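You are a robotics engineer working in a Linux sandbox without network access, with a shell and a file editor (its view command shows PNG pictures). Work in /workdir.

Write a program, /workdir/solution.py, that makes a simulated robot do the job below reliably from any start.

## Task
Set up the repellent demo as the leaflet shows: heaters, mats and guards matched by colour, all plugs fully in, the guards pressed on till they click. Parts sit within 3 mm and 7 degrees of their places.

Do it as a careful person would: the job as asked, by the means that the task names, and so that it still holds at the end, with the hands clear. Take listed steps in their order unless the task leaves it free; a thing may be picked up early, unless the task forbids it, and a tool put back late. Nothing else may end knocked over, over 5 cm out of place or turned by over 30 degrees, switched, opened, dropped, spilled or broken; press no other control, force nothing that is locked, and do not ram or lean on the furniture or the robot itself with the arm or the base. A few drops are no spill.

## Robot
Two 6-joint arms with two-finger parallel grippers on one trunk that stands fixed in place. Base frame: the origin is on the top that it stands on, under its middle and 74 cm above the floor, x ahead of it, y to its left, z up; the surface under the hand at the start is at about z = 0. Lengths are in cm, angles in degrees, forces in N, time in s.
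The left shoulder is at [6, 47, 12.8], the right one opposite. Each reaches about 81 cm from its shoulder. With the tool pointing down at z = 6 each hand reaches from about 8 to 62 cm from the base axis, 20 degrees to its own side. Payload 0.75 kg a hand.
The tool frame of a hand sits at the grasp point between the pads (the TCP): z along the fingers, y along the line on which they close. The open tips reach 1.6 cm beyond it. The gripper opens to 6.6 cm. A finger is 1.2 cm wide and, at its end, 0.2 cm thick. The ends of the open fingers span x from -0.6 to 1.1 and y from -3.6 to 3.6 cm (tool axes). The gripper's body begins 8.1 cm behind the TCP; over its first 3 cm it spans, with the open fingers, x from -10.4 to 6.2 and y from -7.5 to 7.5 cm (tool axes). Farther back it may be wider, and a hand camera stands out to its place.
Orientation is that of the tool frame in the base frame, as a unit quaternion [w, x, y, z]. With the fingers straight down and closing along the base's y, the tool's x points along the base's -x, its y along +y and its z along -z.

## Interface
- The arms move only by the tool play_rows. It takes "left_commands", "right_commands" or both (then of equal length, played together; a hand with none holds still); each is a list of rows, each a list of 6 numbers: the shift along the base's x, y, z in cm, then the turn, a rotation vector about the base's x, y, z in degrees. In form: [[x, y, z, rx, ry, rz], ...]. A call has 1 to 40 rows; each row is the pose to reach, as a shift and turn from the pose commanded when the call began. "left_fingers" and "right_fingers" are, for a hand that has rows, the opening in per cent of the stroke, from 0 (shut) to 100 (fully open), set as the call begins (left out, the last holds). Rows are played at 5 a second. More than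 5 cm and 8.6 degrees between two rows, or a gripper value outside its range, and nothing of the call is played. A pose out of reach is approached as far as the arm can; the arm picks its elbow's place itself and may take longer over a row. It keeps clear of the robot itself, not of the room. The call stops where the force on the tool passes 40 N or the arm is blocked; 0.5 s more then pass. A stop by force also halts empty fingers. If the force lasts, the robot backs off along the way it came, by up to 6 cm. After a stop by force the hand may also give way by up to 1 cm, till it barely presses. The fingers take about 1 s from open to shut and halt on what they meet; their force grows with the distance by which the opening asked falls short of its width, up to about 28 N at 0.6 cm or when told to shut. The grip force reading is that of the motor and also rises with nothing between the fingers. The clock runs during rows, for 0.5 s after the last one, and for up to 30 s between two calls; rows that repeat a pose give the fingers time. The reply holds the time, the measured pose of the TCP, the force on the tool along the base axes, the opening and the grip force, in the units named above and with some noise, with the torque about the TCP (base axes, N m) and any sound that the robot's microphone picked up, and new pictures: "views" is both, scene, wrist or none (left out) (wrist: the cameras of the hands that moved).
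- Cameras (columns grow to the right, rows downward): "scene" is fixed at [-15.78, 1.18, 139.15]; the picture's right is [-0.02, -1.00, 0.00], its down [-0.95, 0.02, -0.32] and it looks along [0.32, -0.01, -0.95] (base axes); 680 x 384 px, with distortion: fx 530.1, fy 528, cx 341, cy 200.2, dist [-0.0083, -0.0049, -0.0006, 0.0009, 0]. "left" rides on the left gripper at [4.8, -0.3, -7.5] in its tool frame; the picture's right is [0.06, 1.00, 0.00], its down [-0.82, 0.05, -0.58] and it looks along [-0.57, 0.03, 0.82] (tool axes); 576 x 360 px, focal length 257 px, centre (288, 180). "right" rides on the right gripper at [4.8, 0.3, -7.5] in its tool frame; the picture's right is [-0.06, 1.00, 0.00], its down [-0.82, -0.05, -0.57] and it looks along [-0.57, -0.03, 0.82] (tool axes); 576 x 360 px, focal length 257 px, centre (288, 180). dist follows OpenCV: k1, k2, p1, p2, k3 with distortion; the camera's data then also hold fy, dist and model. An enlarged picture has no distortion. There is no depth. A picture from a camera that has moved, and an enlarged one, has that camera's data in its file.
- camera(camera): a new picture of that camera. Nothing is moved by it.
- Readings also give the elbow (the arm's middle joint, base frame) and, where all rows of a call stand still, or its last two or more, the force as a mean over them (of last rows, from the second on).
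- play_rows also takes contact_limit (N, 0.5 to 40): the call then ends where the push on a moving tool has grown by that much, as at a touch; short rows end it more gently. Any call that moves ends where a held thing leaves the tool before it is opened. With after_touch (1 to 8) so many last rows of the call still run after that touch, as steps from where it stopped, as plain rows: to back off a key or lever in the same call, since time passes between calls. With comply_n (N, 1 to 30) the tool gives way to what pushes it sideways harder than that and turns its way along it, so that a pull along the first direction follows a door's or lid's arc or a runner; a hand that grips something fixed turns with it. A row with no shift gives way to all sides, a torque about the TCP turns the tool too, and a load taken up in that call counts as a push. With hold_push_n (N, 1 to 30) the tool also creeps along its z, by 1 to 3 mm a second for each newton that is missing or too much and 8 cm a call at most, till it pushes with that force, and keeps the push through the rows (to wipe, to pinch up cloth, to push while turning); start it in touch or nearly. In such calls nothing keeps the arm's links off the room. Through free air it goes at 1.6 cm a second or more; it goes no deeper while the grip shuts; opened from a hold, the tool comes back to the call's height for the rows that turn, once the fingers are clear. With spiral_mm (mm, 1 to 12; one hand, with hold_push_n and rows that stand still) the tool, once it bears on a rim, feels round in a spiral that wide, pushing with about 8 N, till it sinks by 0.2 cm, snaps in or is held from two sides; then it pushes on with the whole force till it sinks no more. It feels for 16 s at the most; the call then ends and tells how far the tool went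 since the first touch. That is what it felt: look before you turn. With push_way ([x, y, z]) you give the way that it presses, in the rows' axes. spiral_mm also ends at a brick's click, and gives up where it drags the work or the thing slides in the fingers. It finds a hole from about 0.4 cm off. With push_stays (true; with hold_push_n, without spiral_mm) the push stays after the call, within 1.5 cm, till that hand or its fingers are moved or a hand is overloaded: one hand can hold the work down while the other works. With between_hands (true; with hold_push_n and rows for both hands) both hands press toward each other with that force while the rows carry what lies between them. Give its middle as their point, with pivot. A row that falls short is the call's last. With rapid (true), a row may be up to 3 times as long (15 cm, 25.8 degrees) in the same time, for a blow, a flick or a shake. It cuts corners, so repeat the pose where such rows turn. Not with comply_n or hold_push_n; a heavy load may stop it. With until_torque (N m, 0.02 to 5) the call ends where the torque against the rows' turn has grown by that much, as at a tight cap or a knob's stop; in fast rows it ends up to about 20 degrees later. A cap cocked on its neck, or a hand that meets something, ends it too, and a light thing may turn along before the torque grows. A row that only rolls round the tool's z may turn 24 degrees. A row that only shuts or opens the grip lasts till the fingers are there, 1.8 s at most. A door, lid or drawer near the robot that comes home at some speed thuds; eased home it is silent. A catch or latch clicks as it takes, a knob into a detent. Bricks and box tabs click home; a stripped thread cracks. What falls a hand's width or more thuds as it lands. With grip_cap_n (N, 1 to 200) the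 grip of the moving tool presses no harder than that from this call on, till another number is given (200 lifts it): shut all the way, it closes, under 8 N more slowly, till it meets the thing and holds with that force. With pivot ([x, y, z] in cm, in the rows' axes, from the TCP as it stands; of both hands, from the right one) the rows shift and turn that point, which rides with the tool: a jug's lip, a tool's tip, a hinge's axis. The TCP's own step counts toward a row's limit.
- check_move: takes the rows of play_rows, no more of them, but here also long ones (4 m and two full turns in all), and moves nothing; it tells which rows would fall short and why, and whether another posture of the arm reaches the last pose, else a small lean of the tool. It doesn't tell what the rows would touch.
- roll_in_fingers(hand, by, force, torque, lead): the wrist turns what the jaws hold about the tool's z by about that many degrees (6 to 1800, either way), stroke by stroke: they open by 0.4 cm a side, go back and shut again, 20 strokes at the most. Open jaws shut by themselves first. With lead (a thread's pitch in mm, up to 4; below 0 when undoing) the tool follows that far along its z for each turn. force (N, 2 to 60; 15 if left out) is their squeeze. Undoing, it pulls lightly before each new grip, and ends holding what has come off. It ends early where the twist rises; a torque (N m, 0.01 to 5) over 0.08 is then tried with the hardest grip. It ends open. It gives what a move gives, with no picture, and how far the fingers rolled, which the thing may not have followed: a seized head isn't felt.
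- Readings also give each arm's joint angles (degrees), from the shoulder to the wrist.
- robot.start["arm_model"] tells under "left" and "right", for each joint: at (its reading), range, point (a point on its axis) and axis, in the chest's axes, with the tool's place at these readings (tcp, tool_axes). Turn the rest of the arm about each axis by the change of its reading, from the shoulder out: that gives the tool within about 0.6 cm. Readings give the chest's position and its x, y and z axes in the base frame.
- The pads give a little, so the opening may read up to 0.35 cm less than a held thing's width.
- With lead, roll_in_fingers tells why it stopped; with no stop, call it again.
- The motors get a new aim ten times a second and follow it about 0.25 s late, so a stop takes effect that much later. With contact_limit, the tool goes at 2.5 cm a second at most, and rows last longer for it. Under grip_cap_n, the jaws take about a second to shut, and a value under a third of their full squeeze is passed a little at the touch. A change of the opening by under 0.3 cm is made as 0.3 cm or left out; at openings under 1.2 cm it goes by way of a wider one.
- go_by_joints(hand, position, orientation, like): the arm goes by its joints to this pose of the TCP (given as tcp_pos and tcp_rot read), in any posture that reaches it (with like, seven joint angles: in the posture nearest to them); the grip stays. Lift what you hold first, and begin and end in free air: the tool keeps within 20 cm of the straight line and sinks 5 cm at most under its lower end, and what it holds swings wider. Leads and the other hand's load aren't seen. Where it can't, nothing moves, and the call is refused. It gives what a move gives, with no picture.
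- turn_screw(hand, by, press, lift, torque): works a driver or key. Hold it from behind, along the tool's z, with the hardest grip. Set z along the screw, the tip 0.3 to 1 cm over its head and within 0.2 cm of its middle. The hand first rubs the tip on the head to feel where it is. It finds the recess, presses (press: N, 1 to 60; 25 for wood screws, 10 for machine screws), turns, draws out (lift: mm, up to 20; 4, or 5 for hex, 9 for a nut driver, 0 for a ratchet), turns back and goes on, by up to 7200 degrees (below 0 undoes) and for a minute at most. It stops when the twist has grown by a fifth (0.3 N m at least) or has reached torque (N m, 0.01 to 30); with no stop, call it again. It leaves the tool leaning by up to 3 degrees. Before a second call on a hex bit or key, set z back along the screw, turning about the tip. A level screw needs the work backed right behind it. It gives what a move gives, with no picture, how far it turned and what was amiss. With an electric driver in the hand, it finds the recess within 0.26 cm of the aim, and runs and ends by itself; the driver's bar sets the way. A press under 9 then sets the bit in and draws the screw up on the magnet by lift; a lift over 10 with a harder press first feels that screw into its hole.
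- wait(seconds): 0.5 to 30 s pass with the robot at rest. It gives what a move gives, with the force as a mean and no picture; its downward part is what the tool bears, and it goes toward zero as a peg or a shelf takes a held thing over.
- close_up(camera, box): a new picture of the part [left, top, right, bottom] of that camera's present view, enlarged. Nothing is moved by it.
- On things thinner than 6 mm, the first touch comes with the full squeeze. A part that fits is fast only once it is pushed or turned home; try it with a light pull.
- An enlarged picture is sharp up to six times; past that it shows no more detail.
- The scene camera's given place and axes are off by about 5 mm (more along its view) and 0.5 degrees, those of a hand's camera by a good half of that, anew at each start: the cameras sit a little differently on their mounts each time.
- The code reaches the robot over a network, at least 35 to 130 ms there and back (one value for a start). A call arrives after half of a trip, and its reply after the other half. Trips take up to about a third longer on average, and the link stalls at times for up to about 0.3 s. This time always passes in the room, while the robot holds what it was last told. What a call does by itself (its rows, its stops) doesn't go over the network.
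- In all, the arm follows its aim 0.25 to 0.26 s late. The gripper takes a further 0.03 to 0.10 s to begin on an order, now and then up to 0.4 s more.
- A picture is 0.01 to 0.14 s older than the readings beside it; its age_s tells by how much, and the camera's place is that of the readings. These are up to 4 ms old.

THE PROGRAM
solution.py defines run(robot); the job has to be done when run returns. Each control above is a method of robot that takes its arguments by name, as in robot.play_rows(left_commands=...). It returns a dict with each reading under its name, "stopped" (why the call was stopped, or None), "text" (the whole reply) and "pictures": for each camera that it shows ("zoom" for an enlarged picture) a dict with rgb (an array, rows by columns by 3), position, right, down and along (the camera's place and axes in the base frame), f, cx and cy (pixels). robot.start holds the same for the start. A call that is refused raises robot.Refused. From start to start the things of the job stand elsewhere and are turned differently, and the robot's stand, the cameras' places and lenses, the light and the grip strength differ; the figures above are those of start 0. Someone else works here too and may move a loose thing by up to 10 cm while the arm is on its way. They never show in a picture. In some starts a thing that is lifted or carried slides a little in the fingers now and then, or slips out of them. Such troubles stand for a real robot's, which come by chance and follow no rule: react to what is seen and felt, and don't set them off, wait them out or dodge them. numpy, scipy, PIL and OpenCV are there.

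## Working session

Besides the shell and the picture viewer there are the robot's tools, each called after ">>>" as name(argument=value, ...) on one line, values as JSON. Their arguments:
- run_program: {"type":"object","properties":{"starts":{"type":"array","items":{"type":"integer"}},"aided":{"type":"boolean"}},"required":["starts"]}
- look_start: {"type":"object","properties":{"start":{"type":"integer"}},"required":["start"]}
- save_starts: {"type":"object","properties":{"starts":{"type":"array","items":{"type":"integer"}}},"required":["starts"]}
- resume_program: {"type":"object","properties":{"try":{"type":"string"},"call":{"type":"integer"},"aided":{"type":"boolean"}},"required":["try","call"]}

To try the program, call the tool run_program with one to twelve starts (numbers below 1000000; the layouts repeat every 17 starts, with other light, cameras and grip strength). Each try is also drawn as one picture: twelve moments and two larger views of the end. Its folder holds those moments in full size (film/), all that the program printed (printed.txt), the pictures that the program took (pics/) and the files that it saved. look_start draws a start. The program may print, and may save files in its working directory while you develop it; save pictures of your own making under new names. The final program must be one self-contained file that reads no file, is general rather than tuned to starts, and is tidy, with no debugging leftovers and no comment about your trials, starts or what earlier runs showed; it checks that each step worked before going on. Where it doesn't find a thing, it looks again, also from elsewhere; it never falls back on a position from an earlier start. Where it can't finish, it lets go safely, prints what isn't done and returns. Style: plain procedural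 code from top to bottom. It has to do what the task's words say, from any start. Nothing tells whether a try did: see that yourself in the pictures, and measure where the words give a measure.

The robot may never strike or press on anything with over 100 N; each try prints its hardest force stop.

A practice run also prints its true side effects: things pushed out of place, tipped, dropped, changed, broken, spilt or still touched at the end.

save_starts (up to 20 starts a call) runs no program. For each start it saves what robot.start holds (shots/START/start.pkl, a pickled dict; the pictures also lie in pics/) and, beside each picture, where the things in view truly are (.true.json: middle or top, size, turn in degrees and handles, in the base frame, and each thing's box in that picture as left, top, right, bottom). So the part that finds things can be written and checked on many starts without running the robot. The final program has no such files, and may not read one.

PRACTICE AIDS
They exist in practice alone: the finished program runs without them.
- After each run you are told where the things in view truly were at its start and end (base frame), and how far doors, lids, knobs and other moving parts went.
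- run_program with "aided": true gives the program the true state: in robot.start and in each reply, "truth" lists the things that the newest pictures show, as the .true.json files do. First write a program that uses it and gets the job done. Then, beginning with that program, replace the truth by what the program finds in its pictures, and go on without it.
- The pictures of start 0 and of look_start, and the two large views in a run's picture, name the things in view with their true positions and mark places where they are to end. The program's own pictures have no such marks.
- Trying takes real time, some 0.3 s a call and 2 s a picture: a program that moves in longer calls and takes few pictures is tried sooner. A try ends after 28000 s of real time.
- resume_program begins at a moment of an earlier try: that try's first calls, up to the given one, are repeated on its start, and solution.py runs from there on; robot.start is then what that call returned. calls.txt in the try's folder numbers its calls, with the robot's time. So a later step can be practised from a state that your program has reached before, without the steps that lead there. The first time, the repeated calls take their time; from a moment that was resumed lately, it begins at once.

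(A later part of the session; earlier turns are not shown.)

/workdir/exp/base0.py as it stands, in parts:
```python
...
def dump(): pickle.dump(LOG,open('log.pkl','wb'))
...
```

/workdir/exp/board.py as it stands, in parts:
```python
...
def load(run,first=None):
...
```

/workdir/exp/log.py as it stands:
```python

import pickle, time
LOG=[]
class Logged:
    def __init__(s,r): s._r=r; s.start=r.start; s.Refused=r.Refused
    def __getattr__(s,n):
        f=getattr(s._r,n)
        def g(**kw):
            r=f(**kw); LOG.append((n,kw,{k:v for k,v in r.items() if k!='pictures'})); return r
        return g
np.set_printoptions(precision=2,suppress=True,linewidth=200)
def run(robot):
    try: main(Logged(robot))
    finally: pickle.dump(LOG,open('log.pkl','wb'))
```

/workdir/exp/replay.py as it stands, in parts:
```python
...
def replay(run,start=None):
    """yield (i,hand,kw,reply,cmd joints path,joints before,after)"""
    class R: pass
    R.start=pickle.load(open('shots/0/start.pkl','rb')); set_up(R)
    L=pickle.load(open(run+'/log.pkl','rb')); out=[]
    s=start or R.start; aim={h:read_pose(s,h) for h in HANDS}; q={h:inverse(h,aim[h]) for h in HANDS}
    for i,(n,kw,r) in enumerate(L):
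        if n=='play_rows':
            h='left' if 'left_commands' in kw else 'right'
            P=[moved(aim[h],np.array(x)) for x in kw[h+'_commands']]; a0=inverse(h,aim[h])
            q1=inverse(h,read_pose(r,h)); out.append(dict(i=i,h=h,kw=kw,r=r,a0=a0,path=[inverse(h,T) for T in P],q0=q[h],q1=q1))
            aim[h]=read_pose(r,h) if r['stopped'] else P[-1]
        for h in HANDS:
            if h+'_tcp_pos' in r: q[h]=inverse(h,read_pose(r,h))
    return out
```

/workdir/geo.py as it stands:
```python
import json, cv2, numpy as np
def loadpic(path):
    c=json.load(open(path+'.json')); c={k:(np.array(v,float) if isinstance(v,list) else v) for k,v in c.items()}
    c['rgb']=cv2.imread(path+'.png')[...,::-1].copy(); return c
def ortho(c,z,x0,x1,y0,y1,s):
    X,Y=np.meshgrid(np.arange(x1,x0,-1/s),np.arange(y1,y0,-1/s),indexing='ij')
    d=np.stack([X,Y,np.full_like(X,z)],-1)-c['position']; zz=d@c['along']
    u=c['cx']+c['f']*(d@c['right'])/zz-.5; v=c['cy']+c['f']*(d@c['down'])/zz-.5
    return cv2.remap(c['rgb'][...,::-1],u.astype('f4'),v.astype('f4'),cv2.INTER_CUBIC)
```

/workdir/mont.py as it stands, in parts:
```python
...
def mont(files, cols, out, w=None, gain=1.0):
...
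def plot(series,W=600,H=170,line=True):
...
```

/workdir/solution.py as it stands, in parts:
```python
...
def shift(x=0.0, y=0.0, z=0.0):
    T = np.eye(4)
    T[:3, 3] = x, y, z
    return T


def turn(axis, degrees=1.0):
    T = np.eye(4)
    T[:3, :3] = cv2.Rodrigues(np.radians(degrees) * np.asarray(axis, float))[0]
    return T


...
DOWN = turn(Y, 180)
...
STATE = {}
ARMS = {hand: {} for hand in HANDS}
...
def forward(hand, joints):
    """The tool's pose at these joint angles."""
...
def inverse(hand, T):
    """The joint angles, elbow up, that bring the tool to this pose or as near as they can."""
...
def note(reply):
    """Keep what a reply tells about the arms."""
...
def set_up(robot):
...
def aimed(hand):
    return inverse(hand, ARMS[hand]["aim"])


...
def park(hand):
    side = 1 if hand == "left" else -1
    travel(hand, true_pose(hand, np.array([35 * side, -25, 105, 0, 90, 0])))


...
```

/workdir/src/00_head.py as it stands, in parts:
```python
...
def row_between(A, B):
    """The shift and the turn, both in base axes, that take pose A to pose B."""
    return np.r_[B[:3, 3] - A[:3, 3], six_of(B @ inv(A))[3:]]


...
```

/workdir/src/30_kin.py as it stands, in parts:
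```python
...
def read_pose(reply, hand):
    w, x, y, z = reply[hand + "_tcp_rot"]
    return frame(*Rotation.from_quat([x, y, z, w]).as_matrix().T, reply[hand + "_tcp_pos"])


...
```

```bash
cd /workdir && cat > tmp/t.py <<'E'
from exp.replay import *
O=replay('runs/008_start5',pickle.load(open('shots/5/start.pkl','rb')))
for k,o in enumerate(O):
    t=o['r']['text']; e=np.abs(o['path'][-1]-o['q1']).max()
    extra=[l for l in t.split('\n') if not l.startswith(('t:','left_','right_','chest','stops so'))]
    if e>4 or (extra and len(o['path'])>2): print(k,o['h'],len(o['path']),o['a0'],o['path'][-1],o['q1'],extra)
k0=[k for k,o in enumerate(O) if len(o['path'])==1][0]
for p,o in zip(O[k0+8:],O[k0+9:k0+24]): 
    j=lambda o:np.array(o['r']['left_joint angles'])[[0,1,3,4,5,6]]*[-1,1,1,1,1,-1]
    print(np.array(o['kw']['left_commands'][0]),row_between(read_pose(p['r'],'left'),read_pose(o['r'],'left')),j(o)-j(p), o['r']['t']-p['r']['t'])
E
./py tmp/t.py
```

```text
0 left 18 [-39.51  14.16  75.44   0.14  90.96 -39.4 ] [ 34.93 -24.13 104.86   0.01  90.04  -0.08] [ 35.8  -24.45 104.    -0.89  90.47   0.78] ["left joints allow a turn about the tool's z of: [170.0, -170.0]"]
1 right 26 [ 60.55  31.56  41.08   0.02 108.03  60.44] [-35.05 -24.08 104.82   0.01  90.04  -0.04] [-36.91 -24.18 103.52   1.33  91.39  -1.98] ["right joints allow a turn about the tool's z of: [170.0, -170.0]"]
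2 left 35 [ 34.93 -24.13 104.86   0.01  90.04  -0.08] [ -65.03   58.75   18.86   -2.09   99.27 -142.15] [ -65.34   59.57   17.49   -1.    100.69 -142.22] ["left joints allow a turn about the tool's z of: [310.0, -30.0]"]
3 left 40 [ -65.03   58.75   18.86   -2.09   99.27 -142.15] [-62.78  40.17  38.68   6.82  81.91 108.61] [-62.82  44.56  34.19   6.12  85.92 108.65] ["left joints allow a turn about the tool's z of: [60.0, -280.0]"]
4 left 9 [-62.78  40.17  38.68   6.82  81.91 108.61] [-62.43  37.91  42.05   8.63  78.69 159.93] [-62.73  40.43  38.93   9.27  81.92 159.66] ["left joints allow a turn about the tool's z of: [10.0, -330.0]"]
5 left 30 [-62.43  37.91  42.05   8.63  78.69 159.93] [-68.07   2.68 100.1    4.8   69.01 -26.67] [-67.9    2.5  100.05   4.37  68.99 -26.07] ["left joints allow a turn about the tool's z of: [200.0, -140.0]"]
6 left 25 [-68.07   2.68 100.1    4.8   69.01 -26.67] [ -57.55   28.25   67.67  -10.14   61.9  -152.18] [ -58.1    29.15   66.85   -8.55   63.82 -153.12] ["left joints allow a turn about the tool's z of: [320.0, -20.0]"]
7 left 34 [ -57.55   28.25   67.67  -10.14   61.9  -152.18] [-54.4   29.94  65.31   2.32  87.94  48.2 ] [-53.88  31.27  64.18   1.04  89.42  48.59] ["left joints allow a turn about the tool's z of: [120.0, -220.0]"]
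8 left 19 [-54.4   29.94  65.31   2.32  87.94  48.2 ] [-53.85  41.5   37.17 -20.92 114.62 -58.2 ] [-53.86  41.89  37.89 -20.45 114.09 -58.36] ["left joints allow a turn about the tool's z of: [230.0, -110.0]"]
9 left 26 [-53.85  41.5   37.17 -20.92 114.62 -58.2 ] [ 34.86 -24.78 104.71  -0.39  90.25  -0.14] [ 35.97 -25.05 103.54  -1.58  91.02   1.07] ["left joints allow a turn about the tool's z of: [170.0, -170.0]"]
10 right 33 [-35.05 -24.08 104.82   0.01  90.04  -0.04] [ 61.52  54.81  18.6    0.52 102.57 158.55] [ 62.12  55.54  16.63  -0.79 104.81 158.79] ["right joints allow a turn about the tool's z of: [10.0, -330.0]"]
11 right 40 [ 61.52  54.81  18.6    0.52 102.57 158.55] [  52.25   49.39   26.8    -0.79   97.26 -104.13] [  52.44   53.42   20.94   -0.32  102.31 -103.63] ["right joints allow a turn about the tool's z of: [280.0, -70.0]"]
12 right 8 [  52.25   49.39   26.8    -0.79   97.26 -104.13] [  50.73   50.01   27.6    -1.01   96.58 -151.13] [  51.05   53.27   24.11   -1.61  100.2  -150.94] ["right joints allow a turn about the tool's z of: [320.0, -20.0]"]
13 right 27 [  50.73   50.01   27.6    -1.01   96.58 -151.13] [71.81  3.67 96.79 -4.37 68.5  31.69] [70.97  2.87 96.86 -3.35 68.83 30.15] ["right joints allow a turn about the tool's z of: [140.0, -200.0]"]
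14 right 16 [71.81  3.67 96.79 -4.37 68.5  31.69] [ 34.11  19.52  79.03   9.75  77.98 -88.27] [ 33.69  20.55  77.54  10.18  81.17 -88.35] ["right joints allow a turn about the tool's z of: [260.0, -80.0]"]
15 right 37 [ 34.11  19.52  79.03   9.75  77.98 -88.27] [ 56.5   23.98  74.59  12.05  55.5  150.71] [ 57.09  24.95  74.11  10.01  57.24 152.5 ] ["right joints allow a turn about the tool's z of: [20.0, -320.0]"]
16 right 22 [ 56.5   23.98  74.59  12.05  55.5  150.71] [ 54.73  45.29  40.59  17.55 111.02  36.26] [ 54.59  44.75  42.22  17.86 110.22  36.56] ["right joints allow a turn about the tool's z of: [130.0, -210.0]"]
17 right 28 [ 54.73  45.29  40.59  17.55 111.02  36.26] [-35.03 -25.78 104.32  -0.23  90.28  -0.43] [-36.67 -24.91 102.4    1.17  91.96  -2.16] ["right joints allow a turn about the tool's z of: [170.0, -170.0]"]
18 left 17 [ 34.86 -24.78 104.71  -0.39  90.25  -0.14] [-21.46 -18.84 141.1   -7.44  46.07  30.94] [-20.28 -20.42 140.32  -8.56  48.23  32.67] ["left joints allow a turn about the tool's z of: [140.0, -200.0]"]
19 left 6 [-21.46 -18.84 141.1   -7.44  46.07  30.94] [-30.42 -20.64 141.08   1.1   44.42   1.37] [-29.18 -21.06 140.85  -0.45  45.74   3.54] ["left joints allow a turn about the tool's z of: [170.0, -180.0]"]
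20 left 6 [-30.42 -20.64 141.08   1.1   44.42   1.37] [-38.7  -35.82 131.54   3.74  70.83  -7.25] [-37.21 -36.68 131.58   2.26  71.43  -5.15] ["left joints allow a turn about the tool's z of: [180.0, -170.0]"]
21 left 26 [-38.7  -35.82 131.54   3.74  70.83  -7.25] [-21.13  37.36  56.78  -3.68 100.71 160.62] [-21.38  39.14  55.5   -3.2  102.84 160.47] ["left joints allow a turn about the tool's z of: [10.0, -330.0]"]
22 left 40 [-21.13  37.36  56.78  -3.68 100.71 160.62] [ -57.21   22.17   78.48    9.64   89.45 -118.76] [ -57.55   23.81   77.92   10.44   90.38 -118.71] ["left joints allow a turn about the tool's z of: [290.0, -50.0]"]
23 left 3 [ -57.21   22.17   78.48    9.64   89.45 -118.76] [ -58.94   23.19   78.78   10.28   89.27 -132.9 ] [ -59.14   23.39   78.43   10.92   90.22 -132.83] ["left joints allow a turn about the tool's z of: [300.0, -40.0]"]
24 left 13 [ -58.94   23.19   78.78   10.28   89.27 -132.9 ] [ -19.14   37.12   77.4    12.02   74.47 -126.58] [ -20.05   37.14   77.8    12.85   75.   -127.59] ["left joints allow a turn about the tool's z of: [300.0, -40.0]"]
25 left 34 [ -19.14   37.12   77.4    12.02   74.47 -126.58] [  5.22  25.58  97.3  -18.39  56.36  92.36] [  5.44  25.06  96.78 -18.92  58.21  92.43] ["left joints allow a turn about the tool's z of: [80.0, -260.0]"]
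26 left 19 [  5.22  25.58  97.3  -18.39  56.36  92.36] [-15.27  16.89 110.44  11.9   40.84 -35.79] [-14.92  15.54 110.55  10.76  41.2  -34.28] ["left joints allow a turn about the tool's z of: [210.0, -140.0]"]
27 left 34 [-15.27  16.89 110.44  11.9   40.84 -35.79] [ -4.35  47.07  63.73  -3.87  85.77 162.93] [ -4.64  47.63  61.98  -3.37  87.91 162.4 ] ["left joints allow a turn about the tool's z of: [10.0, -330.0]"]
28 left 25 [ -4.35  47.07  63.73  -3.87  85.77 162.93] [-9.69 34.76 82.11  4.69 79.8  21.14] [-9.05 33.62 82.75  3.63 79.79 22.06] ["left joints allow a turn about the tool's z of: [150.0, -190.0]"]
29 left 12 [-9.69 34.76 82.11  4.69 79.8  21.14] [-25.78   8.57  79.68  -9.7   65.26  23.28] [-25.27   9.07  79.62 -10.65  66.14  24.19] ["left joints allow a turn about the tool's z of: [150.0, -200.0]"]
30 left 15 [-25.78   8.57  79.68  -9.7   65.26  23.28] [-74.3   30.14  70.93  47.19  71.41 -85.05] [-74.33  30.55  72.17  47.71  70.89 -85.19] ["left joints allow a turn about the tool's z of: [260.0, -90.0]"]
31 left 29 [-74.3   30.14  70.93  47.19  71.41 -85.05] [-151.18   18.41   69.82   43.85  104.97  -97.19] [-151.64   18.54   69.08   44.67  105.51  -96.61] ["left joints allow a turn about the tool's z of: [270.0, -70.0]"]
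32 left 35 [-151.18   18.41   69.82   43.85  104.97  -97.19] [-46.3   19.67  90.15 -27.53  51.91  57.59] [-45.79  21.64  89.31 -28.4   53.68  58.16] ["left joints allow a turn about the tool's z of: [110.0, -230.0]"]
69 left 4 [-47.    19.94  92.5  -27.22  47.53  59.53] [-44.83  18.97  91.81 -27.78  52.74  62.66] [-44.58  19.61  91.76 -28.53  53.49  63.26] ["left joints allow a turn about the tool's z of: [110.0, -230.0]"]
106 left 5 [-45.4   18.61  94.59 -28.48  49.39  64.19] [-51.82  27.28  78.61 -23.82  53.03  51.82] [-51.31  27.64  78.87 -24.74  53.72  52.68] ["left joints allow a turn about the tool's z of: [120.0, -220.0]"]
141 left 5 [-51.87  29.46  80.36 -24.96  50.59  53.79] [-46.81  19.83  90.46 -25.61  50.85  56.37] [-46.59  20.93  89.74 -26.66  52.03  56.97] ["left joints allow a turn about the tool's z of: [110.0, -230.0]"]
176 left 25 [-46.65  21.23  92.99 -26.71  47.74  57.83] [ 34.37 -24.66 104.9    1.29  88.76  -1.39] [ 35.04 -25.22 104.04   0.3   89.42  -0.42] ["left joints allow a turn about the tool's z of: [170.0, -170.0]"]
177 right 15 [-35.03 -25.78 104.32  -0.23  90.28  -0.43] [21.52 13.52 99.    0.45 75.08  4.74] [20.62 12.9  99.47  1.38 75.91  3.7 ] ["right joints allow a turn about the tool's z of: [170.0, -170.0]"]
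178 right 16 [21.52 13.52 99.    0.45 75.08  4.74] [ 40.75  19.   100.21 -16.35  63.04 106.71] [ 40.98  16.89 100.76 -16.82  63.61 106.45] ["right joints allow a turn about the tool's z of: [60.0, -280.0]"]
179 right 26 [ 40.75  19.   100.21 -16.35  63.04 106.71] [  0.34  10.36 111.4   18.47  54.77 -84.79] [ -0.34   9.52 110.51  18.55  57.69 -85.15] ["right joints allow a turn about the tool's z of: [260.0, -90.0]"]
180 right 5 [  0.34  10.36 111.4   18.47  54.77 -84.79] [ -8.32  -2.1  109.55  15.69  65.89 -74.82] [ -9.81  -1.29 108.83  16.53  68.6  -76.57] ["right joints allow a turn about the tool's z of: [250.0, -90.0]"]
181 right 26 [ -8.32  -2.1  109.55  15.69  65.89 -74.82] [ 46.04  28.42  71.09 -12.95  85.03 120.93] [ 46.21  28.05  70.65 -14.03  86.   120.95] ["right joints allow a turn about the tool's z of: [50.0, -290.0]"]
182 right 40 [ 46.04  28.42  71.09 -12.95  85.03 120.93] [   8.66   50.71   17.21    7.69  114.07 -149.31] [   9.02   55.55    7.62    7.3   120.56 -148.09] ["right joints allow a turn about the tool's z of: [320.0, -20.0]"]
183 right 4 [   8.66   50.71   17.21    7.69  114.07 -149.31] [   7.81   61.26   16.41    8.11  114.62 -156.22] [   8.01   67.83    4.28    7.99  120.5  -155.14] ["right joints allow a turn about the tool's z of: [330.0, -20.0]"]
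184 right 18 [   7.81   61.26   16.41    8.11  114.62 -156.22] [ 13.38  44.92  25.88  27.14  90.74 -58.22] [   8.01   68.1     6.13    8.03  120.75 -155.21] ['right hand out of reach, approached as far as the arm can: row 1 (row 1: the arm is stretched; short by 0.5 cm and 1.0 degrees)', "right joints allow a turn about the tool's z of: [330.0, -20.0]"]
185 right 40 [ 13.38  44.92  25.88  27.14  90.74 -58.22] [ 62.61  32.24  39.23 -30.58  84.99  29.  ] [  10.4    52.29   35.46   -6.07  101.42 -174.7 ] ['right hand out of reach, approached as far as the arm can: row 4 (row 4: joint 6 at its end (1 is at the shoulder); short by 0.3 cm and 2.0 degrees)', "right joints allow a turn about the tool's z of: [350.0, 0.0]"]
186 right 13 [ 62.61  32.24  39.23 -30.58  84.99  29.  ] [ 77.9   45.2   47.67 -42.23  75.4   82.04] [  13.55   30.12   81.88   18.2    60.87 -161.82] ["right joints allow a turn about the tool's z of: [330.0, -10.0]", 'stopped in row 13 (right hand): the force on the tool passed its limit at 55 N (the readings are from after the stop); the commanded pose is now the measured one']
187 right 17 [  13.55   30.12   81.88   18.2    60.87 -161.82] [  40.08   21.06   79.96   52.06   98.14 -111.58] [  40.04   20.04   76.23   50.43   98.94 -108.05] ["right joints allow a turn about the tool's z of: [280.0, -60.0]"]
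188 right 15 [  40.08   21.06   79.96   52.06   98.14 -111.58] [ 48.04  19.1   93.06  27.58  46.19 -52.48] [ 49.02  19.03  88.79  20.97  51.76 -46.08] ["right joints allow a turn about the tool's z of: [220.0, -130.0]"]
189 right 1 [ 48.04  19.1   93.06  27.58  46.19 -52.48] [ 47.3   17.86  95.38  31.28  42.19 -55.86] [ 48.42  18.9   90.44  23.47  48.03 -48.37] ["right joints allow a turn about the tool's z of: [220.0, -120.0]"]
190 right 1 [ 47.3   17.86  95.38  31.28  42.19 -55.86] [ 47.08  17.53  96.55  33.28  41.2  -57.83] [ 48.29  18.47  91.51  24.84  46.99 -49.04] ["right joints allow a turn about the tool's z of: [220.0, -120.0]"]
191 right 1 [ 47.08  17.53  96.55  33.28  41.2  -57.83] [ 46.95  17.42  96.89  34.2   40.89 -59.43] [ 48.03  18.15  92.1   25.67  46.47 -50.68] ["right joints allow a turn about the tool's z of: [220.0, -120.0]"]
192 right 1 [ 46.95  17.42  96.89  34.2   40.89 -59.43] [ 47.65  17.42  96.89  32.98  40.27 -58.06] [ 48.39  18.16  92.19  24.59  45.92 -49.68] ["right joints allow a turn about the tool's z of: [220.0, -120.0]"]
193 right 1 [ 47.65  17.42  96.89  32.98  40.27 -58.06] [ 47.26  17.42  97.45  34.41  40.27 -59.48] [ 48.39  17.98  92.71  25.63  45.44 -50.51] ["right joints allow a turn about the tool's z of: [220.0, -120.0]"]
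194 right 1 [ 47.26  17.42  97.45  34.41  40.27 -59.48] [ 46.98  19.18  96.35  34.85  41.17 -59.99] [ 47.89  17.99  92.52  26.65  46.07 -51.83] ["right joints allow a turn about the tool's z of: [220.0, -120.0]"]
195 right 1 [ 46.98  19.18  96.35  34.85  41.17 -59.99] [ 47.11  19.55  95.98  34.51  41.51 -59.47] [ 47.84  18.04  92.3   26.75  46.29 -51.94] ["right joints allow a turn about the tool's z of: [220.0, -120.0]"]
196 right 1 [ 47.11  19.55  95.98  34.51  41.51 -59.47] [ 47.28  19.89  95.8   34.08  41.7  -58.86] [ 47.87  18.34  92.03  26.28  46.75 -51.46] ["right joints allow a turn about the tool's z of: [220.0, -120.0]"]
197 right 1 [ 47.28  19.89  95.8   34.08  41.7  -58.86] [ 47.4   20.43  96.93  34.32  40.71 -59.31] [ 48.08  18.68  92.65  26.09  46.04 -51.06] ["right joints allow a turn about the tool's z of: [220.0, -120.0]"]
198 right 1 [ 47.4   20.43  96.93  34.32  40.71 -59.31] [ 47.21  20.59  96.12  34.62  40.5  -59.81] [ 48.08  18.87  92.48  26.04  45.81 -51.25] ["right joints allow a turn about the tool's z of: [220.0, -120.0]"]
199 right 1 [ 47.21  20.59  96.12  34.62  40.5  -59.81] [ 47.11  20.59  96.11  35.12  40.5  -60.27] [ 48.04  18.88  92.53  26.48  45.59 -51.68] ["right joints allow a turn about the tool's z of: [220.0, -120.0]"]
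200 right 1 [ 47.11  20.59  96.11  35.12  40.5  -60.27] [ 47.04  20.59  95.98  35.14  41.03 -60.28] [ 48.05  18.91  92.47  26.46  45.62 -51.65] ["right joints allow a turn about the tool's z of: [220.0, -120.0]"]
201 right 1 [ 47.04  20.59  95.98  35.14  41.03 -60.28] [ 46.96  20.59  95.86  35.18  41.41 -60.32] [ 47.97  19.14  92.2   27.18  45.95 -52.48] ["right joints allow a turn about the tool's z of: [220.0, -120.0]"]
202 right 1 [ 46.96  20.59  95.86  35.18  41.41 -60.32] [ 46.61  20.59  96.85  35.69  41.41 -60.95] [ 47.7   19.21  92.7   27.42  46.19 -52.61] ["right joints allow a turn about the tool's z of: [220.0, -120.0]"]
203 right 2 [ 46.61  20.59  96.85  35.69  41.41 -60.95] [ 47.04  18.73  95.95  34.88  40.94 -59.99] [ 48.02  19.19  91.99  26.25  46.25 -51.31] ["right joints allow a turn about the tool's z of: [220.0, -120.0]"]
204 right 1 [ 47.04  18.73  95.95  34.88  40.94 -59.99] [ 47.04  18.45  96.69  34.97  40.69 -60.21] [ 48.07  19.19  91.89  26.08  46.08 -51.18] ["right joints allow a turn about the tool's z of: [220.0, -120.0]"]
205 right 1 [ 47.04  18.45  96.69  34.97  40.69 -60.21] [ 47.29  18.45  97.76  35.47  39.67 -60.87] [ 48.09  18.92  93.17  26.52  44.88 -51.6 ] ["right joints allow a turn about the tool's z of: [220.0, -120.0]"]
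206 right 1 [ 47.29  18.45  97.76  35.47  39.67 -60.87] [ 47.33  18.45  97.76  35.64  39.67 -61.2 ] [ 48.06  18.95  93.21  26.8   44.95 -52.21] ["right joints allow a turn about the tool's z of: [220.0, -120.0]"]
207 right 1 [ 47.33  18.45  97.76  35.64  39.67 -61.2 ] [ 47.43  18.45  98.24  35.82  39.   -61.12] [ 48.25  18.9   93.57  26.73  44.44 -52.06] ["right joints allow a turn about the tool's z of: [220.0, -120.0]"]
< truncated lines 69-147 >
...3   81.77  21.98  46.74 -41.58] ["right joints allow a turn about the tool's z of: [210.0, -130.0]"]
287 right 1 [ 52.65  27.11  86.22  29.98  40.74 -49.07] [ 52.43  27.65  87.18  30.47  39.59 -49.86] [ 53.37  26.52  82.22  22.21  45.65 -41.91] ["right joints allow a turn about the tool's z of: [210.0, -130.0]"]
288 right 1 [ 52.43  27.65  87.18  30.47  39.59 -49.86] [ 52.35  27.65  87.47  30.82  39.43 -50.42] [ 53.39  26.58  82.57  22.1   45.34 -41.7 ] ["right joints allow a turn about the tool's z of: [210.0, -130.0]"]
289 right 1 [ 52.35  27.65  87.47  30.82  39.43 -50.42] [ 52.11  27.65  87.59  31.75  39.43 -51.63] [ 53.21  26.52  83.11  23.39  44.95 -43.42] ["right joints allow a turn about the tool's z of: [220.0, -130.0]"]
290 right 1 [ 52.11  27.65  87.59  31.75  39.43 -51.63] [ 52.11  27.65  86.65  31.15  39.95 -50.99] [ 52.96  26.71  82.62  23.56  45.46 -43.7 ] ["right joints allow a turn about the tool's z of: [220.0, -130.0]"]
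291 right 1 [ 52.11  27.65  86.65  31.15  39.95 -50.99] [ 51.56  27.65  86.65  32.36  40.21 -52.11] [ 52.81  26.71  82.55  23.68  45.38 -43.5 ] ["right joints allow a turn about the tool's z of: [220.0, -130.0]"]
292 right 1 [ 51.56  27.65  86.65  32.36  40.21 -52.11] [ 52.11  27.65  86.65  31.67  40.21 -51.4 ] [ 52.79  26.74  82.51  23.93  45.43 -43.89] ["right joints allow a turn about the tool's z of: [220.0, -130.0]"]
293 right 1 [ 52.11  27.65  86.65  31.67  40.21 -51.4 ] [ 52.41  27.65  86.2   30.7   40.89 -50.47] [ 53.15  26.75  82.37  23.06  45.94 -43.19] ["right joints allow a turn about the tool's z of: [210.0, -130.0]"]
294 right 1 [ 52.41  27.65  86.2   30.7   40.89 -50.47] [ 52.41  27.65  85.95  30.42  41.04 -50.02] [ 53.17  26.77  82.27  22.98  46.11 -43.  ] ["right joints allow a turn about the tool's z of: [210.0, -130.0]"]
295 right 1 [ 52.41  27.65  85.95  30.42  41.04 -50.02] [ 52.54  27.65  87.62  30.4   39.53 -50.38] [ 53.19  26.8   83.06  22.52  45.51 -42.56] ["right joints allow a turn about the tool's z of: [210.0, -130.0]"]
296 right 1 [ 52.54  27.65  87.62  30.4   39.53 -50.38] [ 52.55  27.65  87.62  30.91  39.09 -50.92] [ 53.34  26.8   83.29  22.38  44.77 -42.4 ] ["right joints allow a turn about the tool's z of: [210.0, -130.0]"]
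297 right 1 [ 52.55  27.65  87.62  30.91  39.09 -50.92] [ 52.07  27.65  87.62  32.51  39.36 -52.5 ] [ 53.1   26.84  83.29  24.    44.79 -44.15] ["right joints allow a turn about the tool's z of: [220.0, -130.0]"]
298 right 1 [ 52.07  27.65  87.62  32.51  39.36 -52.5 ] [ 52.07  27.65  86.74  31.72  39.72 -51.66] [ 53.08  26.76  82.74  23.73  45.12 -43.69] ["right joints allow a turn about the tool's z of: [220.0, -130.0]"]
299 right 1 [ 52.07  27.65  86.74  31.72  39.72 -51.66] [ 52.36  27.65  87.71  31.14  39.13 -51.24] [ 53.06  26.81  82.77  23.35  45.11 -43.76] ["right joints allow a turn about the tool's z of: [220.0, -130.0]"]
300 right 1 [ 52.36  27.65  87.71  31.14  39.13 -51.24] [ 52.47  27.65  88.    30.9   39.1  -50.72] [ 53.19  26.87  83.12  22.93  45.17 -42.94] ["right joints allow a turn about the tool's z of: [210.0, -130.0]"]
301 right 1 [ 52.47  27.65  88.    30.9   39.1  -50.72] [ 52.47  27.65  86.99  30.94  39.64 -50.84] [ 53.21  26.86  83.09  22.91  45.09 -42.92] ["right joints allow a turn about the tool's z of: [210.0, -130.0]"]
302 right 1 [ 52.47  27.65  86.99  30.94  39.64 -50.84] [ 52.47  27.65  86.83  30.96  39.77 -50.93] [ 53.21  26.81  83.13  23.2   45.05 -43.51] ["right joints allow a turn about the tool's z of: [220.0, -130.0]"]
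303 right 1 [ 52.47  27.65  86.83  30.96  39.77 -50.93] [ 52.62  28.1   88.42  31.15  38.16 -50.89] [ 53.27  26.9   83.82  22.87  43.99 -43.09] ["right joints allow a turn about the tool's z of: [210.0, -130.0]"]
304 right 1 [ 52.62  28.1   88.42  31.15  38.16 -50.89] [ 52.7   28.11  88.6   31.51  37.85 -51.2 ] [ 53.43  26.93  83.85  22.6   43.99 -42.7 ] ["right joints allow a turn about the tool's z of: [210.0, -130.0]"]
305 right 1 [ 52.7   28.11  88.6   31.51  37.85 -51.2 ] [ 52.5   28.11  88.68  32.07  37.62 -51.81] [ 53.41  26.98  84.18  23.5   43.44 -43.56] ["right joints allow a turn about the tool's z of: [220.0, -130.0]"]
306 right 1 [ 52.5   28.11  88.68  32.07  37.62 -51.81] [ 52.02  28.11  88.68  33.34  37.97 -53.27] [ 52.95  26.99  84.16  24.4   43.49 -44.45] ["right joints allow a turn about the tool's z of: [220.0, -130.0]"]
307 right 1 [ 52.02  28.11  88.68  33.34  37.97 -53.27] [ 51.97  28.11  88.68  33.71  38.2  -53.75] [ 52.89  27.05  84.09  24.58  43.64 -44.59] ["right joints allow a turn about the tool's z of: [220.0, -130.0]"]
308 right 1 [ 51.97  28.11  88.68  33.71  38.2  -53.75] [ 52.34  28.11  88.85  33.33  38.2  -53.39] [ 52.86  27.03  84.2   25.2   43.62 -45.25] ["right joints allow a turn about the tool's z of: [220.0, -130.0]"]
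309 right 1 [ 52.34  28.11  88.85  33.33  38.2  -53.39] [ 52.38  28.11  88.85  32.94  38.2  -53.16] [ 53.06  27.03  84.74  24.67  43.42 -45.04] ["right joints allow a turn about the tool's z of: [220.0, -130.0]"]
310 right 1 [ 52.38  28.11  88.85  32.94  38.2  -53.16] [ 52.65  28.11  87.73  31.84  38.77 -52.06] [ 53.23  27.03  84.56  24.03  43.39 -44.47] ["right joints allow a turn about the tool's z of: [220.0, -130.0]"]
311 right 5 [ 52.65  28.11  87.73  31.84  38.77 -52.06] [ 46.79  18.98  93.55  28.36  46.   -54.67] [ 47.82  19.32  88.93  21.42  51.15 -48.01] ["right joints allow a turn about the tool's z of: [220.0, -120.0]"]
312 right 1 [ 46.79  18.98  93.55  28.36  46.   -54.67] [ 46.57  17.7   96.2   32.49  43.13 -58.62] [ 47.61  18.76  91.18  24.42  48.83 -50.8 ] ["right joints allow a turn about the tool's z of: [220.0, -120.0]"]
313 right 1 [ 46.57  17.7   96.2   32.49  43.13 -58.62] [ 46.44  17.16  97.11  34.38  42.02 -60.43] [ 47.55  18.11  92.05  25.9   47.63 -52.03] ["right joints allow a turn about the tool's z of: [220.0, -120.0]"]
314 right 1 [ 46.44  17.16  97.11  34.38  42.02 -60.43] [ 46.31  17.04  97.43  35.14  41.68 -61.4 ] [ 47.44  17.81  92.63  26.49  46.86 -52.51] ["right joints allow a turn about the tool's z of: [220.0, -120.0]"]
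315 right 1 [ 46.31  17.04  97.43  35.14  41.68 -61.4 ] [ 46.91  17.04  97.43  34.25  41.16 -60.69] [ 47.62  17.77  92.87  26.33  46.16 -52.6 ] ["right joints allow a turn about the tool's z of: [220.0, -120.0]"]
316 right 1 [ 46.91  17.04  97.43  34.25  41.16 -60.69] [ 46.68  17.04  97.43  34.45  41.59 -61.15] [ 47.6   17.74  92.87  26.2   46.32 -52.67] ["right joints allow a turn about the tool's z of: [220.0, -120.0]"]
317 right 1 [ 46.68  17.04  97.43  34.45  41.59 -61.15] [ 46.56  17.04  98.08  35.08  41.74 -61.65] [ 47.59  17.72  93.26  26.92  46.57 -53.43] ["right joints allow a turn about the tool's z of: [230.0, -120.0]"]
318 right 1 [ 46.56  17.04  98.08  35.08  41.74 -61.65] [ 46.41  17.04  97.29  35.24  41.24 -61.54] [ 47.37  17.68  93.09  26.98  46.49 -53.5 ] ["right joints allow a turn about the tool's z of: [220.0, -120.0]"]
319 right 1 [ 46.41  17.04  97.29  35.24  41.24 -61.54] [ 46.41  18.81  96.85  35.08  42.23 -61.38] [ 47.32  17.7   92.79  26.75  47.09 -53.16] ["right joints allow a turn about the tool's z of: [220.0, -120.0]"]
320 right 1 [ 46.41  18.81  96.85  35.08  42.23 -61.38] [ 46.64  19.55  97.92  35.44  41.17 -61.95] [ 47.57  17.73  93.83  27.14  45.89 -53.51] ["right joints allow a turn about the tool's z of: [230.0, -120.0]"]
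321 right 1 [ 46.64  19.55  97.92  35.44  41.17 -61.95] [ 46.42  20.17  97.24  35.58  41.45 -62.19] [ 47.6   18.29  93.99  27.44  45.69 -53.74] ["right joints allow a turn about the tool's z of: [230.0, -120.0]"]
322 right 1 [ 46.42  20.17  97.24  35.58  41.45 -62.19] [ 46.24  20.25  96.41  35.45  41.99 -62.27] [ 47.42  18.64  92.79  27.31  46.4  -54.04] ["right joints allow a turn about the tool's z of: [230.0, -120.0]"]
323 right 1 [ 46.24  20.25  96.41  35.45  41.99 -62.27] [ 46.02  20.25  96.41  35.95  42.62 -62.68] [ 47.25  18.84  92.47  27.37  47.04 -54.07] ["right joints allow a turn about the tool's z of: [230.0, -120.0]"]
324 right 1 [ 46.02  20.25  96.41  35.95  42.62 -62.68] [ 46.38  18.51  96.98  35.72  41.97 -62.11] [ 47.23  18.85  92.41  27.61  47.09 -54.04] ["right joints allow a turn about the tool's z of: [230.0, -120.0]"]
325 right 1 [ 46.38  18.51  96.98  35.72  41.97 -62.11] [ 46.52  18.2   97.42  35.39  41.53 -61.89] [ 47.25  18.84  92.43  27.3   47.07 -53.93] ["right joints allow a turn about the tool's z of: [230.0, -120.0]"]
326 right 1 [ 46.52  18.2   97.42  35.39  41.53 -61.89] [ 46.66  17.89  97.85  35.32  41.11 -61.73] [ 47.42  18.73  92.9   27.2   46.48 -53.57] ["right joints allow a turn about the tool's z of: [220.0, -120.0]"]
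327 right 1 [ 46.66  17.89  97.85  35.32  41.11 -61.73] [ 46.66  17.63  97.96  35.32  41.11 -61.97] [ 47.48  18.48  93.12  27.13  46.13 -53.62] ["right joints allow a turn about the tool's z of: [230.0, -120.0]"]
328 right 1 [ 46.66  17.63  97.96  35.32  41.11 -61.97] [ 46.66  19.92  98.4   35.62  40.22 -62.41] [ 47.51  18.49  93.86  27.08  45.52 -53.75] ["right joints allow a turn about the tool's z of: [230.0, -120.0]"]
329 right 1 [ 46.66  19.92  98.4   35.62  40.22 -62.41] [ 46.53  20.26  97.66  36.05  40.22 -62.83] [ 47.56  18.48  93.91  27.39  45.06 -54.09] ["right joints allow a turn about the tool's z of: [230.0, -120.0]"]
330 right 1 [ 46.53  20.26  97.66  36.05  40.22 -62.83] [ 46.43  20.58  97.33  36.24  40.64 -62.99] [ 47.57  18.62  93.87  27.4   45.07 -54.1 ] ["right joints allow a turn about the tool's z of: [230.0, -120.0]"]
331 right 1 [ 46.43  20.58  97.33  36.24  40.64 -62.99] [ 46.41  21.09  98.42  36.65  39.91 -63.5 ] [ 47.46  19.14  94.19  27.9   44.86 -54.86] ["right joints allow a turn about the tool's z of: [230.0, -120.0]"]
332 right 1 [ 46.41  21.09  98.42  36.65  39.91 -63.5 ] [ 46.41  21.09  98.42  36.93  39.76 -63.5 ] [ 47.52  19.17  94.3   27.88  44.78 -54.67] ["right joints allow a turn about the tool's z of: [230.0, -120.0]"]
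333 right 1 [ 46.41  21.09  98.42  36.93  39.76 -63.5 ] [ 46.32  21.09  97.59  37.13  39.76 -63.8 ] [ 47.47  19.36  94.2   28.31  44.41 -54.9 ] ["right joints allow a turn about the tool's z of: [230.0, -120.0]"]
334 right 1 [ 46.32  21.09  97.59  37.13  39.76 -63.8 ] [ 46.23  21.09  97.17  36.86  40.76 -63.8 ] [ 47.43  19.49  93.4   28.05  45.35 -54.96] ["right joints allow a turn about the tool's z of: [230.0, -120.0]"]
335 right 1 [ 46.23  21.09  97.17  36.86  40.76 -63.8 ] [ 46.53  21.09  97.17  36.24  41.17 -62.92] [ 47.42  19.52  93.46  28.19  45.52 -55.03] ["right joints allow a turn about the tool's z of: [230.0, -120.0]"]
336 right 1 [ 46.53  21.09  97.17  36.24  41.17 -62.92] [ 46.57  19.29  98.23  36.02  40.24 -62.71] [ 47.42  19.51  93.94  27.7   45.27 -54.38] ["right joints allow a turn about the tool's z of: [230.0, -120.0]"]
337 right 1 [ 46.57  19.29  98.23  36.02  40.24 -62.71] [ 46.65  18.98  98.3   36.2   39.9  -63.02] [ 47.65  19.5   94.07  27.26  44.93 -54.16] ["right joints allow a turn about the tool's z of: [230.0, -120.0]"]
338 right 1 [ 46.65  18.98  98.3   36.2   39.9  -63.02] [ 46.45  18.64  98.3   36.77  39.8  -63.49] [ 47.61  19.13  94.11  27.6   44.85 -54.44] ["right joints allow a turn about the tool's z of: [230.0, -120.0]"]
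339 right 2 [ 46.45  18.64  98.3   36.77  39.8  -63.49] [ 46.45  21.18  98.52  37.28  39.01 -64.05] [ 47.67  19.36  94.32  28.11  43.68 -54.61] ["right joints allow a turn about the tool's z of: [230.0, -120.0]"]
340 right 1 [ 46.45  21.18  98.52  37.28  39.01 -64.05] [ 46.38  21.58  98.52  37.37  39.34 -64.55] [ 47.61  19.74  94.61  28.63  43.49 -55.65] ["right joints allow a turn about the tool's z of: [230.0, -120.0]"]
341 right 1 [ 46.38  21.58  98.52  37.37  39.34 -64.55] [ 46.31  21.6   97.78  37.15  39.79 -64.25] [ 47.48  19.87  94.4   28.5   44.08 -55.64] ["right joints allow a turn about the tool's z of: [230.0, -120.0]"]
342 right 1 [ 46.31  21.6   97.78  37.15  39.79 -64.25] [ 46.31  21.6   97.64  37.29  39.79 -64.08] [ 47.53  19.83  94.33  28.58  43.98 -55.3 ] ["right joints allow a turn about the tool's z of: [230.0, -120.0]"]
343 right 1 [ 46.31  21.6   97.64  37.29  39.79 -64.08] [ 46.31  21.6   97.55  36.99  39.96 -64.08] [ 47.38  19.85  94.14  28.72  44.21 -55.46] ["right joints allow a turn about the tool's z of: [230.0, -120.0]"]
344 right 1 [ 46.31  21.6   97.55  36.99  39.96 -64.08] [ 46.56  21.6   97.55  36.45  39.96 -63.74] [ 47.36  19.85  94.11  28.16  44.31 -55.11] ["right joints allow a turn about the tool's z of: [230.0, -120.0]"]
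345 right 1 [ 46.56  21.6   97.55  36.45  39.96 -63.74] [ 46.82  21.6   97.55  36.26  39.61 -63.54] [ 47.49  19.88  94.08  28.06  44.05 -55.15] ["right joints allow a turn about the tool's z of: [230.0, -120.0]"]
346 right 1 [ 46.82  21.6   97.55  36.26  39.61 -63.54] [ 46.88  21.6   98.41  36.64  39.61 -63.54] [ 47.6   19.9   94.27  28.14  44.27 -55.07] ["right joints allow a turn about the tool's z of: [230.0, -120.0]"]
347 right 24 [ 46.88  21.6   98.41  36.64  39.61 -63.54] [-35.73 -24.04 106.09   1.45  88.69  -1.4 ] [-33.48 -19.94  99.02  -0.54  95.13  -0.03] ["right joints allow a turn about the tool's z of: [170.0, -170.0]"]
[ 0.11 -0.28  0.03 -0.12  0.02 -0.41] [ 0.   -0.09 -0.35  0.51  0.58 -0.32] [ 0.   0.7 -0.5  0.   0.5  0.1] 0.6999999999999886
[ 0.22 -0.    0.17 -0.48 -0.09 -0.05] [ 0.04 -0.14  0.09 -0.44 -0.27 -0.09] [ 0.   0.1  0.   0.3 -0.3  0.5] 0.8000000000000114
[-0.01  0.12  0.04  0.34  0.1  -0.25] [ 0.04  0.14  0.   -0.01  0.15 -0.71] [ 0.3  0.  -0.1  0.3  0.5  0.8] 0.9000000000000057
[ 0.08  0.05  0.04 -0.23  0.48  0.56] [0.02 0.02 0.1  0.09 0.51 0.37] [ 0.1  0.  -0.2  0.2  0.4 -0.4] 0.6999999999999886
[-0.15 -0.12 -0.05  0.29 -0.2   0.06] [ 0.16 -0.06  0.08 -0.25 -0.13  0.46] [ 0.1  0.  -0.1  0.  -0.3 -0.3] 0.8000000000000114
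[-0.32  0.03 -0.13  0.8  -0.01 -0.55] [-0.22  0.06 -0.16  0.84 -0.27 -0.36] [-0.4  0.   0.  -1.   0.3 -0.4] 0.799999999999983
[ 0.11 -0.15  0.08 -0.48 -0.34  0.04] [ 0.   -0.07  0.02  0.    0.    0.  ] [-0.1  0.   0.  -0.1 -0.1 -0.1] 0.8000000000000114
[-0.22  0.19 -1.03  0.31  0.46  0.07] [-0.07 -0.05 -0.54 -0.1  -0.14 -0.22] [-0.1  0.4  0.6  0.5 -0.9  0.7] 0.799999999999983
[ 0.02  0.11  1.37 -1.48 -1.16  0.28] [-0.01  0.05 -0.23 -0.15  0.08  0.32] [ 0.   0.   0.5  0.2 -0.6  0. ] 0.700000000000017
[-0.07  0.07  0.27 -0.11 -0.03 -0.09] [-0.03  0.05  0.23  0.   -0.12  0.2 ] [ 0.  -0.4  0.1 -0.1  0.  -0.3] 0.799999999999983
[ 0.02 -0.01  0.06 -0.18 -0.05 -0.16] [-0.12 -0.07  0.1  -0.34  0.02 -0.59] [ 0.  -0.1  0.1  0.5  0.1  0.8] 0.8000000000000114
[ 0.18  0.06 -0.1  -0.03 -0.22  0.53] [ 0.03  0.07 -0.06  0.    0.04  0.16] [ 0.1 -0.1  0.1  0.1 -0.1  0.1] 0.6999999999999886
[ 0.11 -0.    0.01 -0.08 -0.12  0.25] [ 0.03  0.01  0.03 -0.15  0.12  0.47] [ 0.   0.   0.  -0.1 -0.1 -0.6] 0.8000000000000114
[ 0.13 -0.33  0.44 -0.27 -0.88 -0.49] [ 0.17  0.    0.08  0.07 -0.59 -0.01] [ 0.   0.  -0.1 -0.5 -0.2  0. ] 0.8000000000000114
[-0.34  0.24 -0.6   0.45  0.57  0.08] [ 0.08 -0.06 -0.03 -0.08 -0.39  0.1 ] [ 0.   0.   0.1  0.  -0.6  0.1] 0.6999999999999886
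```

```bash
cd /workdir
cat exp/e4.py exp/lag.py
```

```text
def play(hand,qs,**kw):
    arm=ARMS[hand]; Ts=[forward(hand,q) for q in qs]
    r=note(STATE['robot'].play_rows(**{hand+'_commands':[row_between(arm['aim'],T).tolist() for T in Ts]},**kw)); arm['aim']=Ts[-1]; return r
def goto(hand,T):
    q0=inverse(hand,ARMS[hand]['aim']); q1=inverse(hand,T); play(hand,np.linspace(q0,q1,25)[1:]); return q1
def main(robot):
    set_up(robot); out=[]
    goto('right',shift(22,-45,28)@DOWN)
    for T in (shift(20,30,14)@DOWN,shift(33,12,14)@DOWN,shift(33,-2,14)@DOWN,shift(33,-12,14)@turn(X,-40)@turn(Z,90)@DOWN):
        q=goto('left',T); rec=[]
        for s in [.5,1,1.5,2,2.5,3,3,3,2.5,2,1.5,1,.5,0,-.5,-1,-1.5,-2,-2.5,-3,-3,-3,-2.5,-2,-1.5,-1,-.5,0,.5,1,1,1]:
            qc=q+s*np.array([.3,1,-.8,.5,.5,.5]); r=play('left',[qc]); rec.append(np.r_[qc,ARMS['left']['joints'],r['t'],r['left_ft_force']])
        # dither
        for amp in (0,1):
            play('left',[q+np.array([.3,1,-.8,.5,.5,.5])*3*(2*amp-1)]*2)
            play('left',[q+np.array([.3,1,-.8,.5,.5,.5])*a*(-1)**(k//2) for k,a in enumerate(np.repeat(np.linspace(2.4,0,10),2))])
            print('dither',ARMS['left']['joints']-q, row_between(T,ARMS['left']['read']))
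        out.append(np.array(rec))
    pickle.dump(out,open('out.pkl','wb'))
from dev import *
from exp.err2 import ik,chain,torq
L=pickle.load(open('runs/004_start0/log.pkl','rb')); s=pickle.load(open('shots/0/start.pkl','rb'))
cmd=rp(s,'left'); A=[];B=[];TT=[]
for n,kw,r in L:
    if n=='play_rows' and 'left_commands' in kw:
        cmd=moved(cmd,np.array(kw['left_commands'][-1],float)); q=ik('left',rp(r,'left')); A.append(ik('left',cmd)); B.append(q)
        T,J=chain('left',q); F=np.array(r['left_ft_force']); M=np.array(r['left_wrist_torque'])
        TT.append([(np.cross((T[:3,3]-p)/100,F)+M)@ax for p,ax in J])
A=np.array(A)[7:];B=np.array(B)[7:];TT=np.array(TT)[7:]
from mont import plot
n=np.arange(len(A)); ims=[]
for j in range(6): ims+=[plot([(n,A[:,j]),(n,B[:,j])]),plot([(A[:,j]-B[:,j],TT[:,j])],line=False)]
mont(ims,2,'tmp/a.png')
```

```bash
cd /workdir && cat > exp/e6.py <<'E'
def raw(hand,qs,**kw):
    arm=ARMS[hand]; Ts=[forward(hand,q) for q in qs]
    r=note(STATE['robot'].play_rows(**{hand+'_commands':[row_between(arm['aim'],T).tolist() for T in Ts]},**kw)); arm['aim']=Ts[-1]; return r
def main(robot):
    set_up(robot); out={}
    park('right')
    for p,T in enumerate((shift(32,6,16)@turn(X,-35)@turn(Z,-90)@DOWN,shift(30,16,16)@DOWN)):
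        q=inverse('left',T); raw('left',np.linspace(aimed('left'),q,25)[1:])
        rec=[]
        for k in range(6): raw('left',[q]); rec.append(row_between(T,ARMS['left']['read']))
        print('still\n',np.array(rec))
        rec=[]
        for k in range(8):
            d=np.array([.1,0,0])*(k>=4)*(k-3); T2=shift(*d)@T
            up=inverse('left',T2)+[1,-3,-2,1,1.5,1]
            raw('left',[up,up,(up+inverse('left',T2))/2,inverse('left',T2),inverse('left',T2)]); rec.append(row_between(T2,ARMS['left']['read']))
        print('repeat\n',np.array(rec))
        for j in range(6):
            st=[.1,.25,.2,.2,.2,.2][j]; rec=[]; raw('left',[q-np.eye(6)[j]*3,q-np.eye(6)[j]*3,q,q])
            for s in list(range(0,6))+list(range(6,-9,-1)):
                qc=q+np.eye(6)[j]*s*st; r=raw('left',[qc]); rec.append(np.r_[qc-q,ARMS['left']['joints']-q,np.array(r['left_joint angles'])[[0,1,3,4,5,6]]])
            out[p,j]=np.array(rec)
    pickle.dump(out,open('out.pkl','wb'))
E
cat src/*.py exp/e6.py exp/log.py > solution.py
```

```text
(no output)
```

>>> run_program(starts=[5])

```text
start 5: the program ran to its end; ended at 262 s after 295 calls; force stops 0; side effects: none; picture: runs/009_start5/film.png
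truly, at the start (base frame, cm): lemon repellent mat middle [40.3, -40.3, 3.3], turned -85.0 degrees; iris repellent mat middle [39.3, -29.4, 3.3], turned -85.0 degrees; rose repellent mat middle [39.8, -34.9, 3.3], turned -85.0 degrees; scent card middle [46.1, -34.3, 6.7], turned -85.0 degrees; lemon heater middle [16.0, 23.2, 2.2], turned -91.0 degrees; lemon guard middle [10.2, -21.4, 0.9], turned -47.0 degrees; iris heater middle [44.8, 18.3, 2.2], turned -149.0 degrees; iris guard middle [19.6, -31.4, 0.9], turned -180.0 degrees; rose heater middle [27.5, 34.5, 3.7], turned -90.0 degrees; rose guard middle [19.4, -6.6, 0.9], turned -32.0 degrees; plug holder middle [32.0, 30.0, 1.2], turned -90.0 degrees; leaflet middle [65.2, 3.4, 13.3], turned -104.0 degrees; mat holder middle [42.6, -34.6, 1.3], turned -85.0 degrees
truly, at the end (base frame, cm): lemon repellent mat middle [40.3, -40.3, 3.3], turned -85.0 degrees; iris repellent mat middle [39.3, -29.4, 3.3], turned -85.0 degrees; rose repellent mat middle [39.8, -34.9, 3.3], turned -85.0 degrees; scent card middle [46.1, -34.3, 6.7], turned -85.0 degrees; lemon heater middle [16.0, 23.2, 2.2], turned -91.0 degrees; lemon guard middle [10.2, -21.4, 0.9], turned -47.0 degrees; iris heater middle [44.8, 18.3, 2.2], turned -149.0 degrees; iris guard middle [19.6, -31.4, 0.9], turned -180.0 degrees; rose heater middle [27.5, 34.5, 3.7], turned -90.0 degrees; rose guard middle [19.4, -6.6, 0.9], turned -32.0 degrees; socket cover middle [47.0, 40.4, 1.8], turned -112.0 degrees; plug holder middle [32.0, 30.0, 1.2], turned -90.0 degrees; leaflet middle [65.2, 3.4, 13.3], turned -104.0 degrees; mat holder middle [42.6, -34.6, 1.3], turned -85.0 degrees
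still
 [[-0.01  0.23  0.36 -0.25  0.75 -0.32]
 [-0.02  0.23  0.34 -0.15  0.8  -0.42]
 [-0.03  0.23  0.29 -0.15  0.8  -0.42]
 [-0.04  0.24  0.27 -0.15  0.8  -0.42]
 [-0.05  0.24  0.24 -0.15  0.8  -0.42]
 [-0.03  0.22  0.21 -0.23  0.88 -0.45]]
repeat
 [[ 0.17  0.25  0.47 -0.31  0.75 -0.58]
 [-0.05  0.12  0.52 -0.31  0.44 -0.48]
 [ 0.24  0.29  0.45 -0.33  0.57 -0.61]
 [ 0.19  0.22  0.39 -0.31  0.7  -0.73]
 [-0.03  0.11  0.45 -0.41  0.65 -0.63]
 [ 0.11  0.2   0.27 -0.49  0.67 -0.3 ]
 [-0.03  0.    0.27 -0.23  0.47 -0.66]
 [ 0.08  0.15  0.47 -0.23  0.42 -0.81]]
still
 [[ 0.02  0.12 -0.92  1.26  0.69  0.11]
 [ 0.02  0.11 -0.89  1.26  0.69  0.11]
 [ 0.03  0.08 -0.86  1.26  0.57  0.11]
 [ 0.03  0.07 -0.84  1.26  0.57  0.11]
 [ 0.03  0.06 -0.81  1.15  0.57  0.11]
 [ 0.    0.08 -0.78  1.15  0.57  0.11]]
repeat
 [[ 0.14  0.06  0.83 -0.23 -0.69 -0.34]
 [ 0.01  0.08  0.71 -0.23 -0.8  -0.34]
 [ 0.18  0.1   0.61 -0.34 -0.69 -0.34]
 [-0.05  0.17  0.72 -0.57 -0.92 -0.  ]
 [ 0.02  0.08  0.61 -0.23 -0.69 -0.  ]
 [ 0.16  0.16  0.59 -0.23 -0.69 -0.11]
 [ 0.18  0.07  0.58 -0.57 -0.8  -0.11]
 [ 0.07  0.12  0.49 -0.34 -0.69 -0.11]]
```

```bash
cd /workdir && cat > tmp/t.py <<'E'
from dev import *
from mont import plot
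o=pickle.load(open(sorted(glob.glob('runs/*_start5/out.pkl'))[-1],'rb')); ims=[]
for p in (0,1):
  for j in range(6):
    a=o[p,j]; n=np.arange(len(a)); rd=(a[:,12+j]-a[0,12+j])*[-1,1,1,-1,1,-1][j]
    ims.append(plot([(n,a[:,j]),(n,a[:,6+j]-a[0,6+j]),(n,rd)],W=400,H=200)); print(p,j,'other joints range',np.ptp(a[:,6:12],axis=0))
mont(ims,3,'tmp/a.png')
E
./py tmp/t.py
```

```text
0 0 other joints range [1.19 0.11 0.38 0.98 0.46 1.01]
0 1 other joints range [0.13 1.49 0.29 0.73 0.56 0.93]
0 2 other joints range [0.12 0.42 2.33 0.5  0.64 0.47]
0 3 other joints range [0.13 0.16 0.43 1.96 0.4  0.85]
0 4 other joints range [0.12 0.12 0.49 0.37 2.82 0.53]
0 5 other joints range [0.06 0.09 0.19 0.5  0.51 2.54]
1 0 other joints range [0.92 0.09 0.29 0.17 0.32 0.26]
1 1 other joints range [0.16 1.76 0.43 0.25 0.36 0.33]
1 2 other joints range [0.11 0.2  2.42 0.21 0.51 0.19]
1 3 other joints range [0.1  0.13 0.47 2.52 0.34 0.16]
1 4 other joints range [0.09 0.15 0.18 0.33 1.99 0.15]
1 5 other joints range [0.11 0.15 0.38 0.33 0.52 2.32]
```

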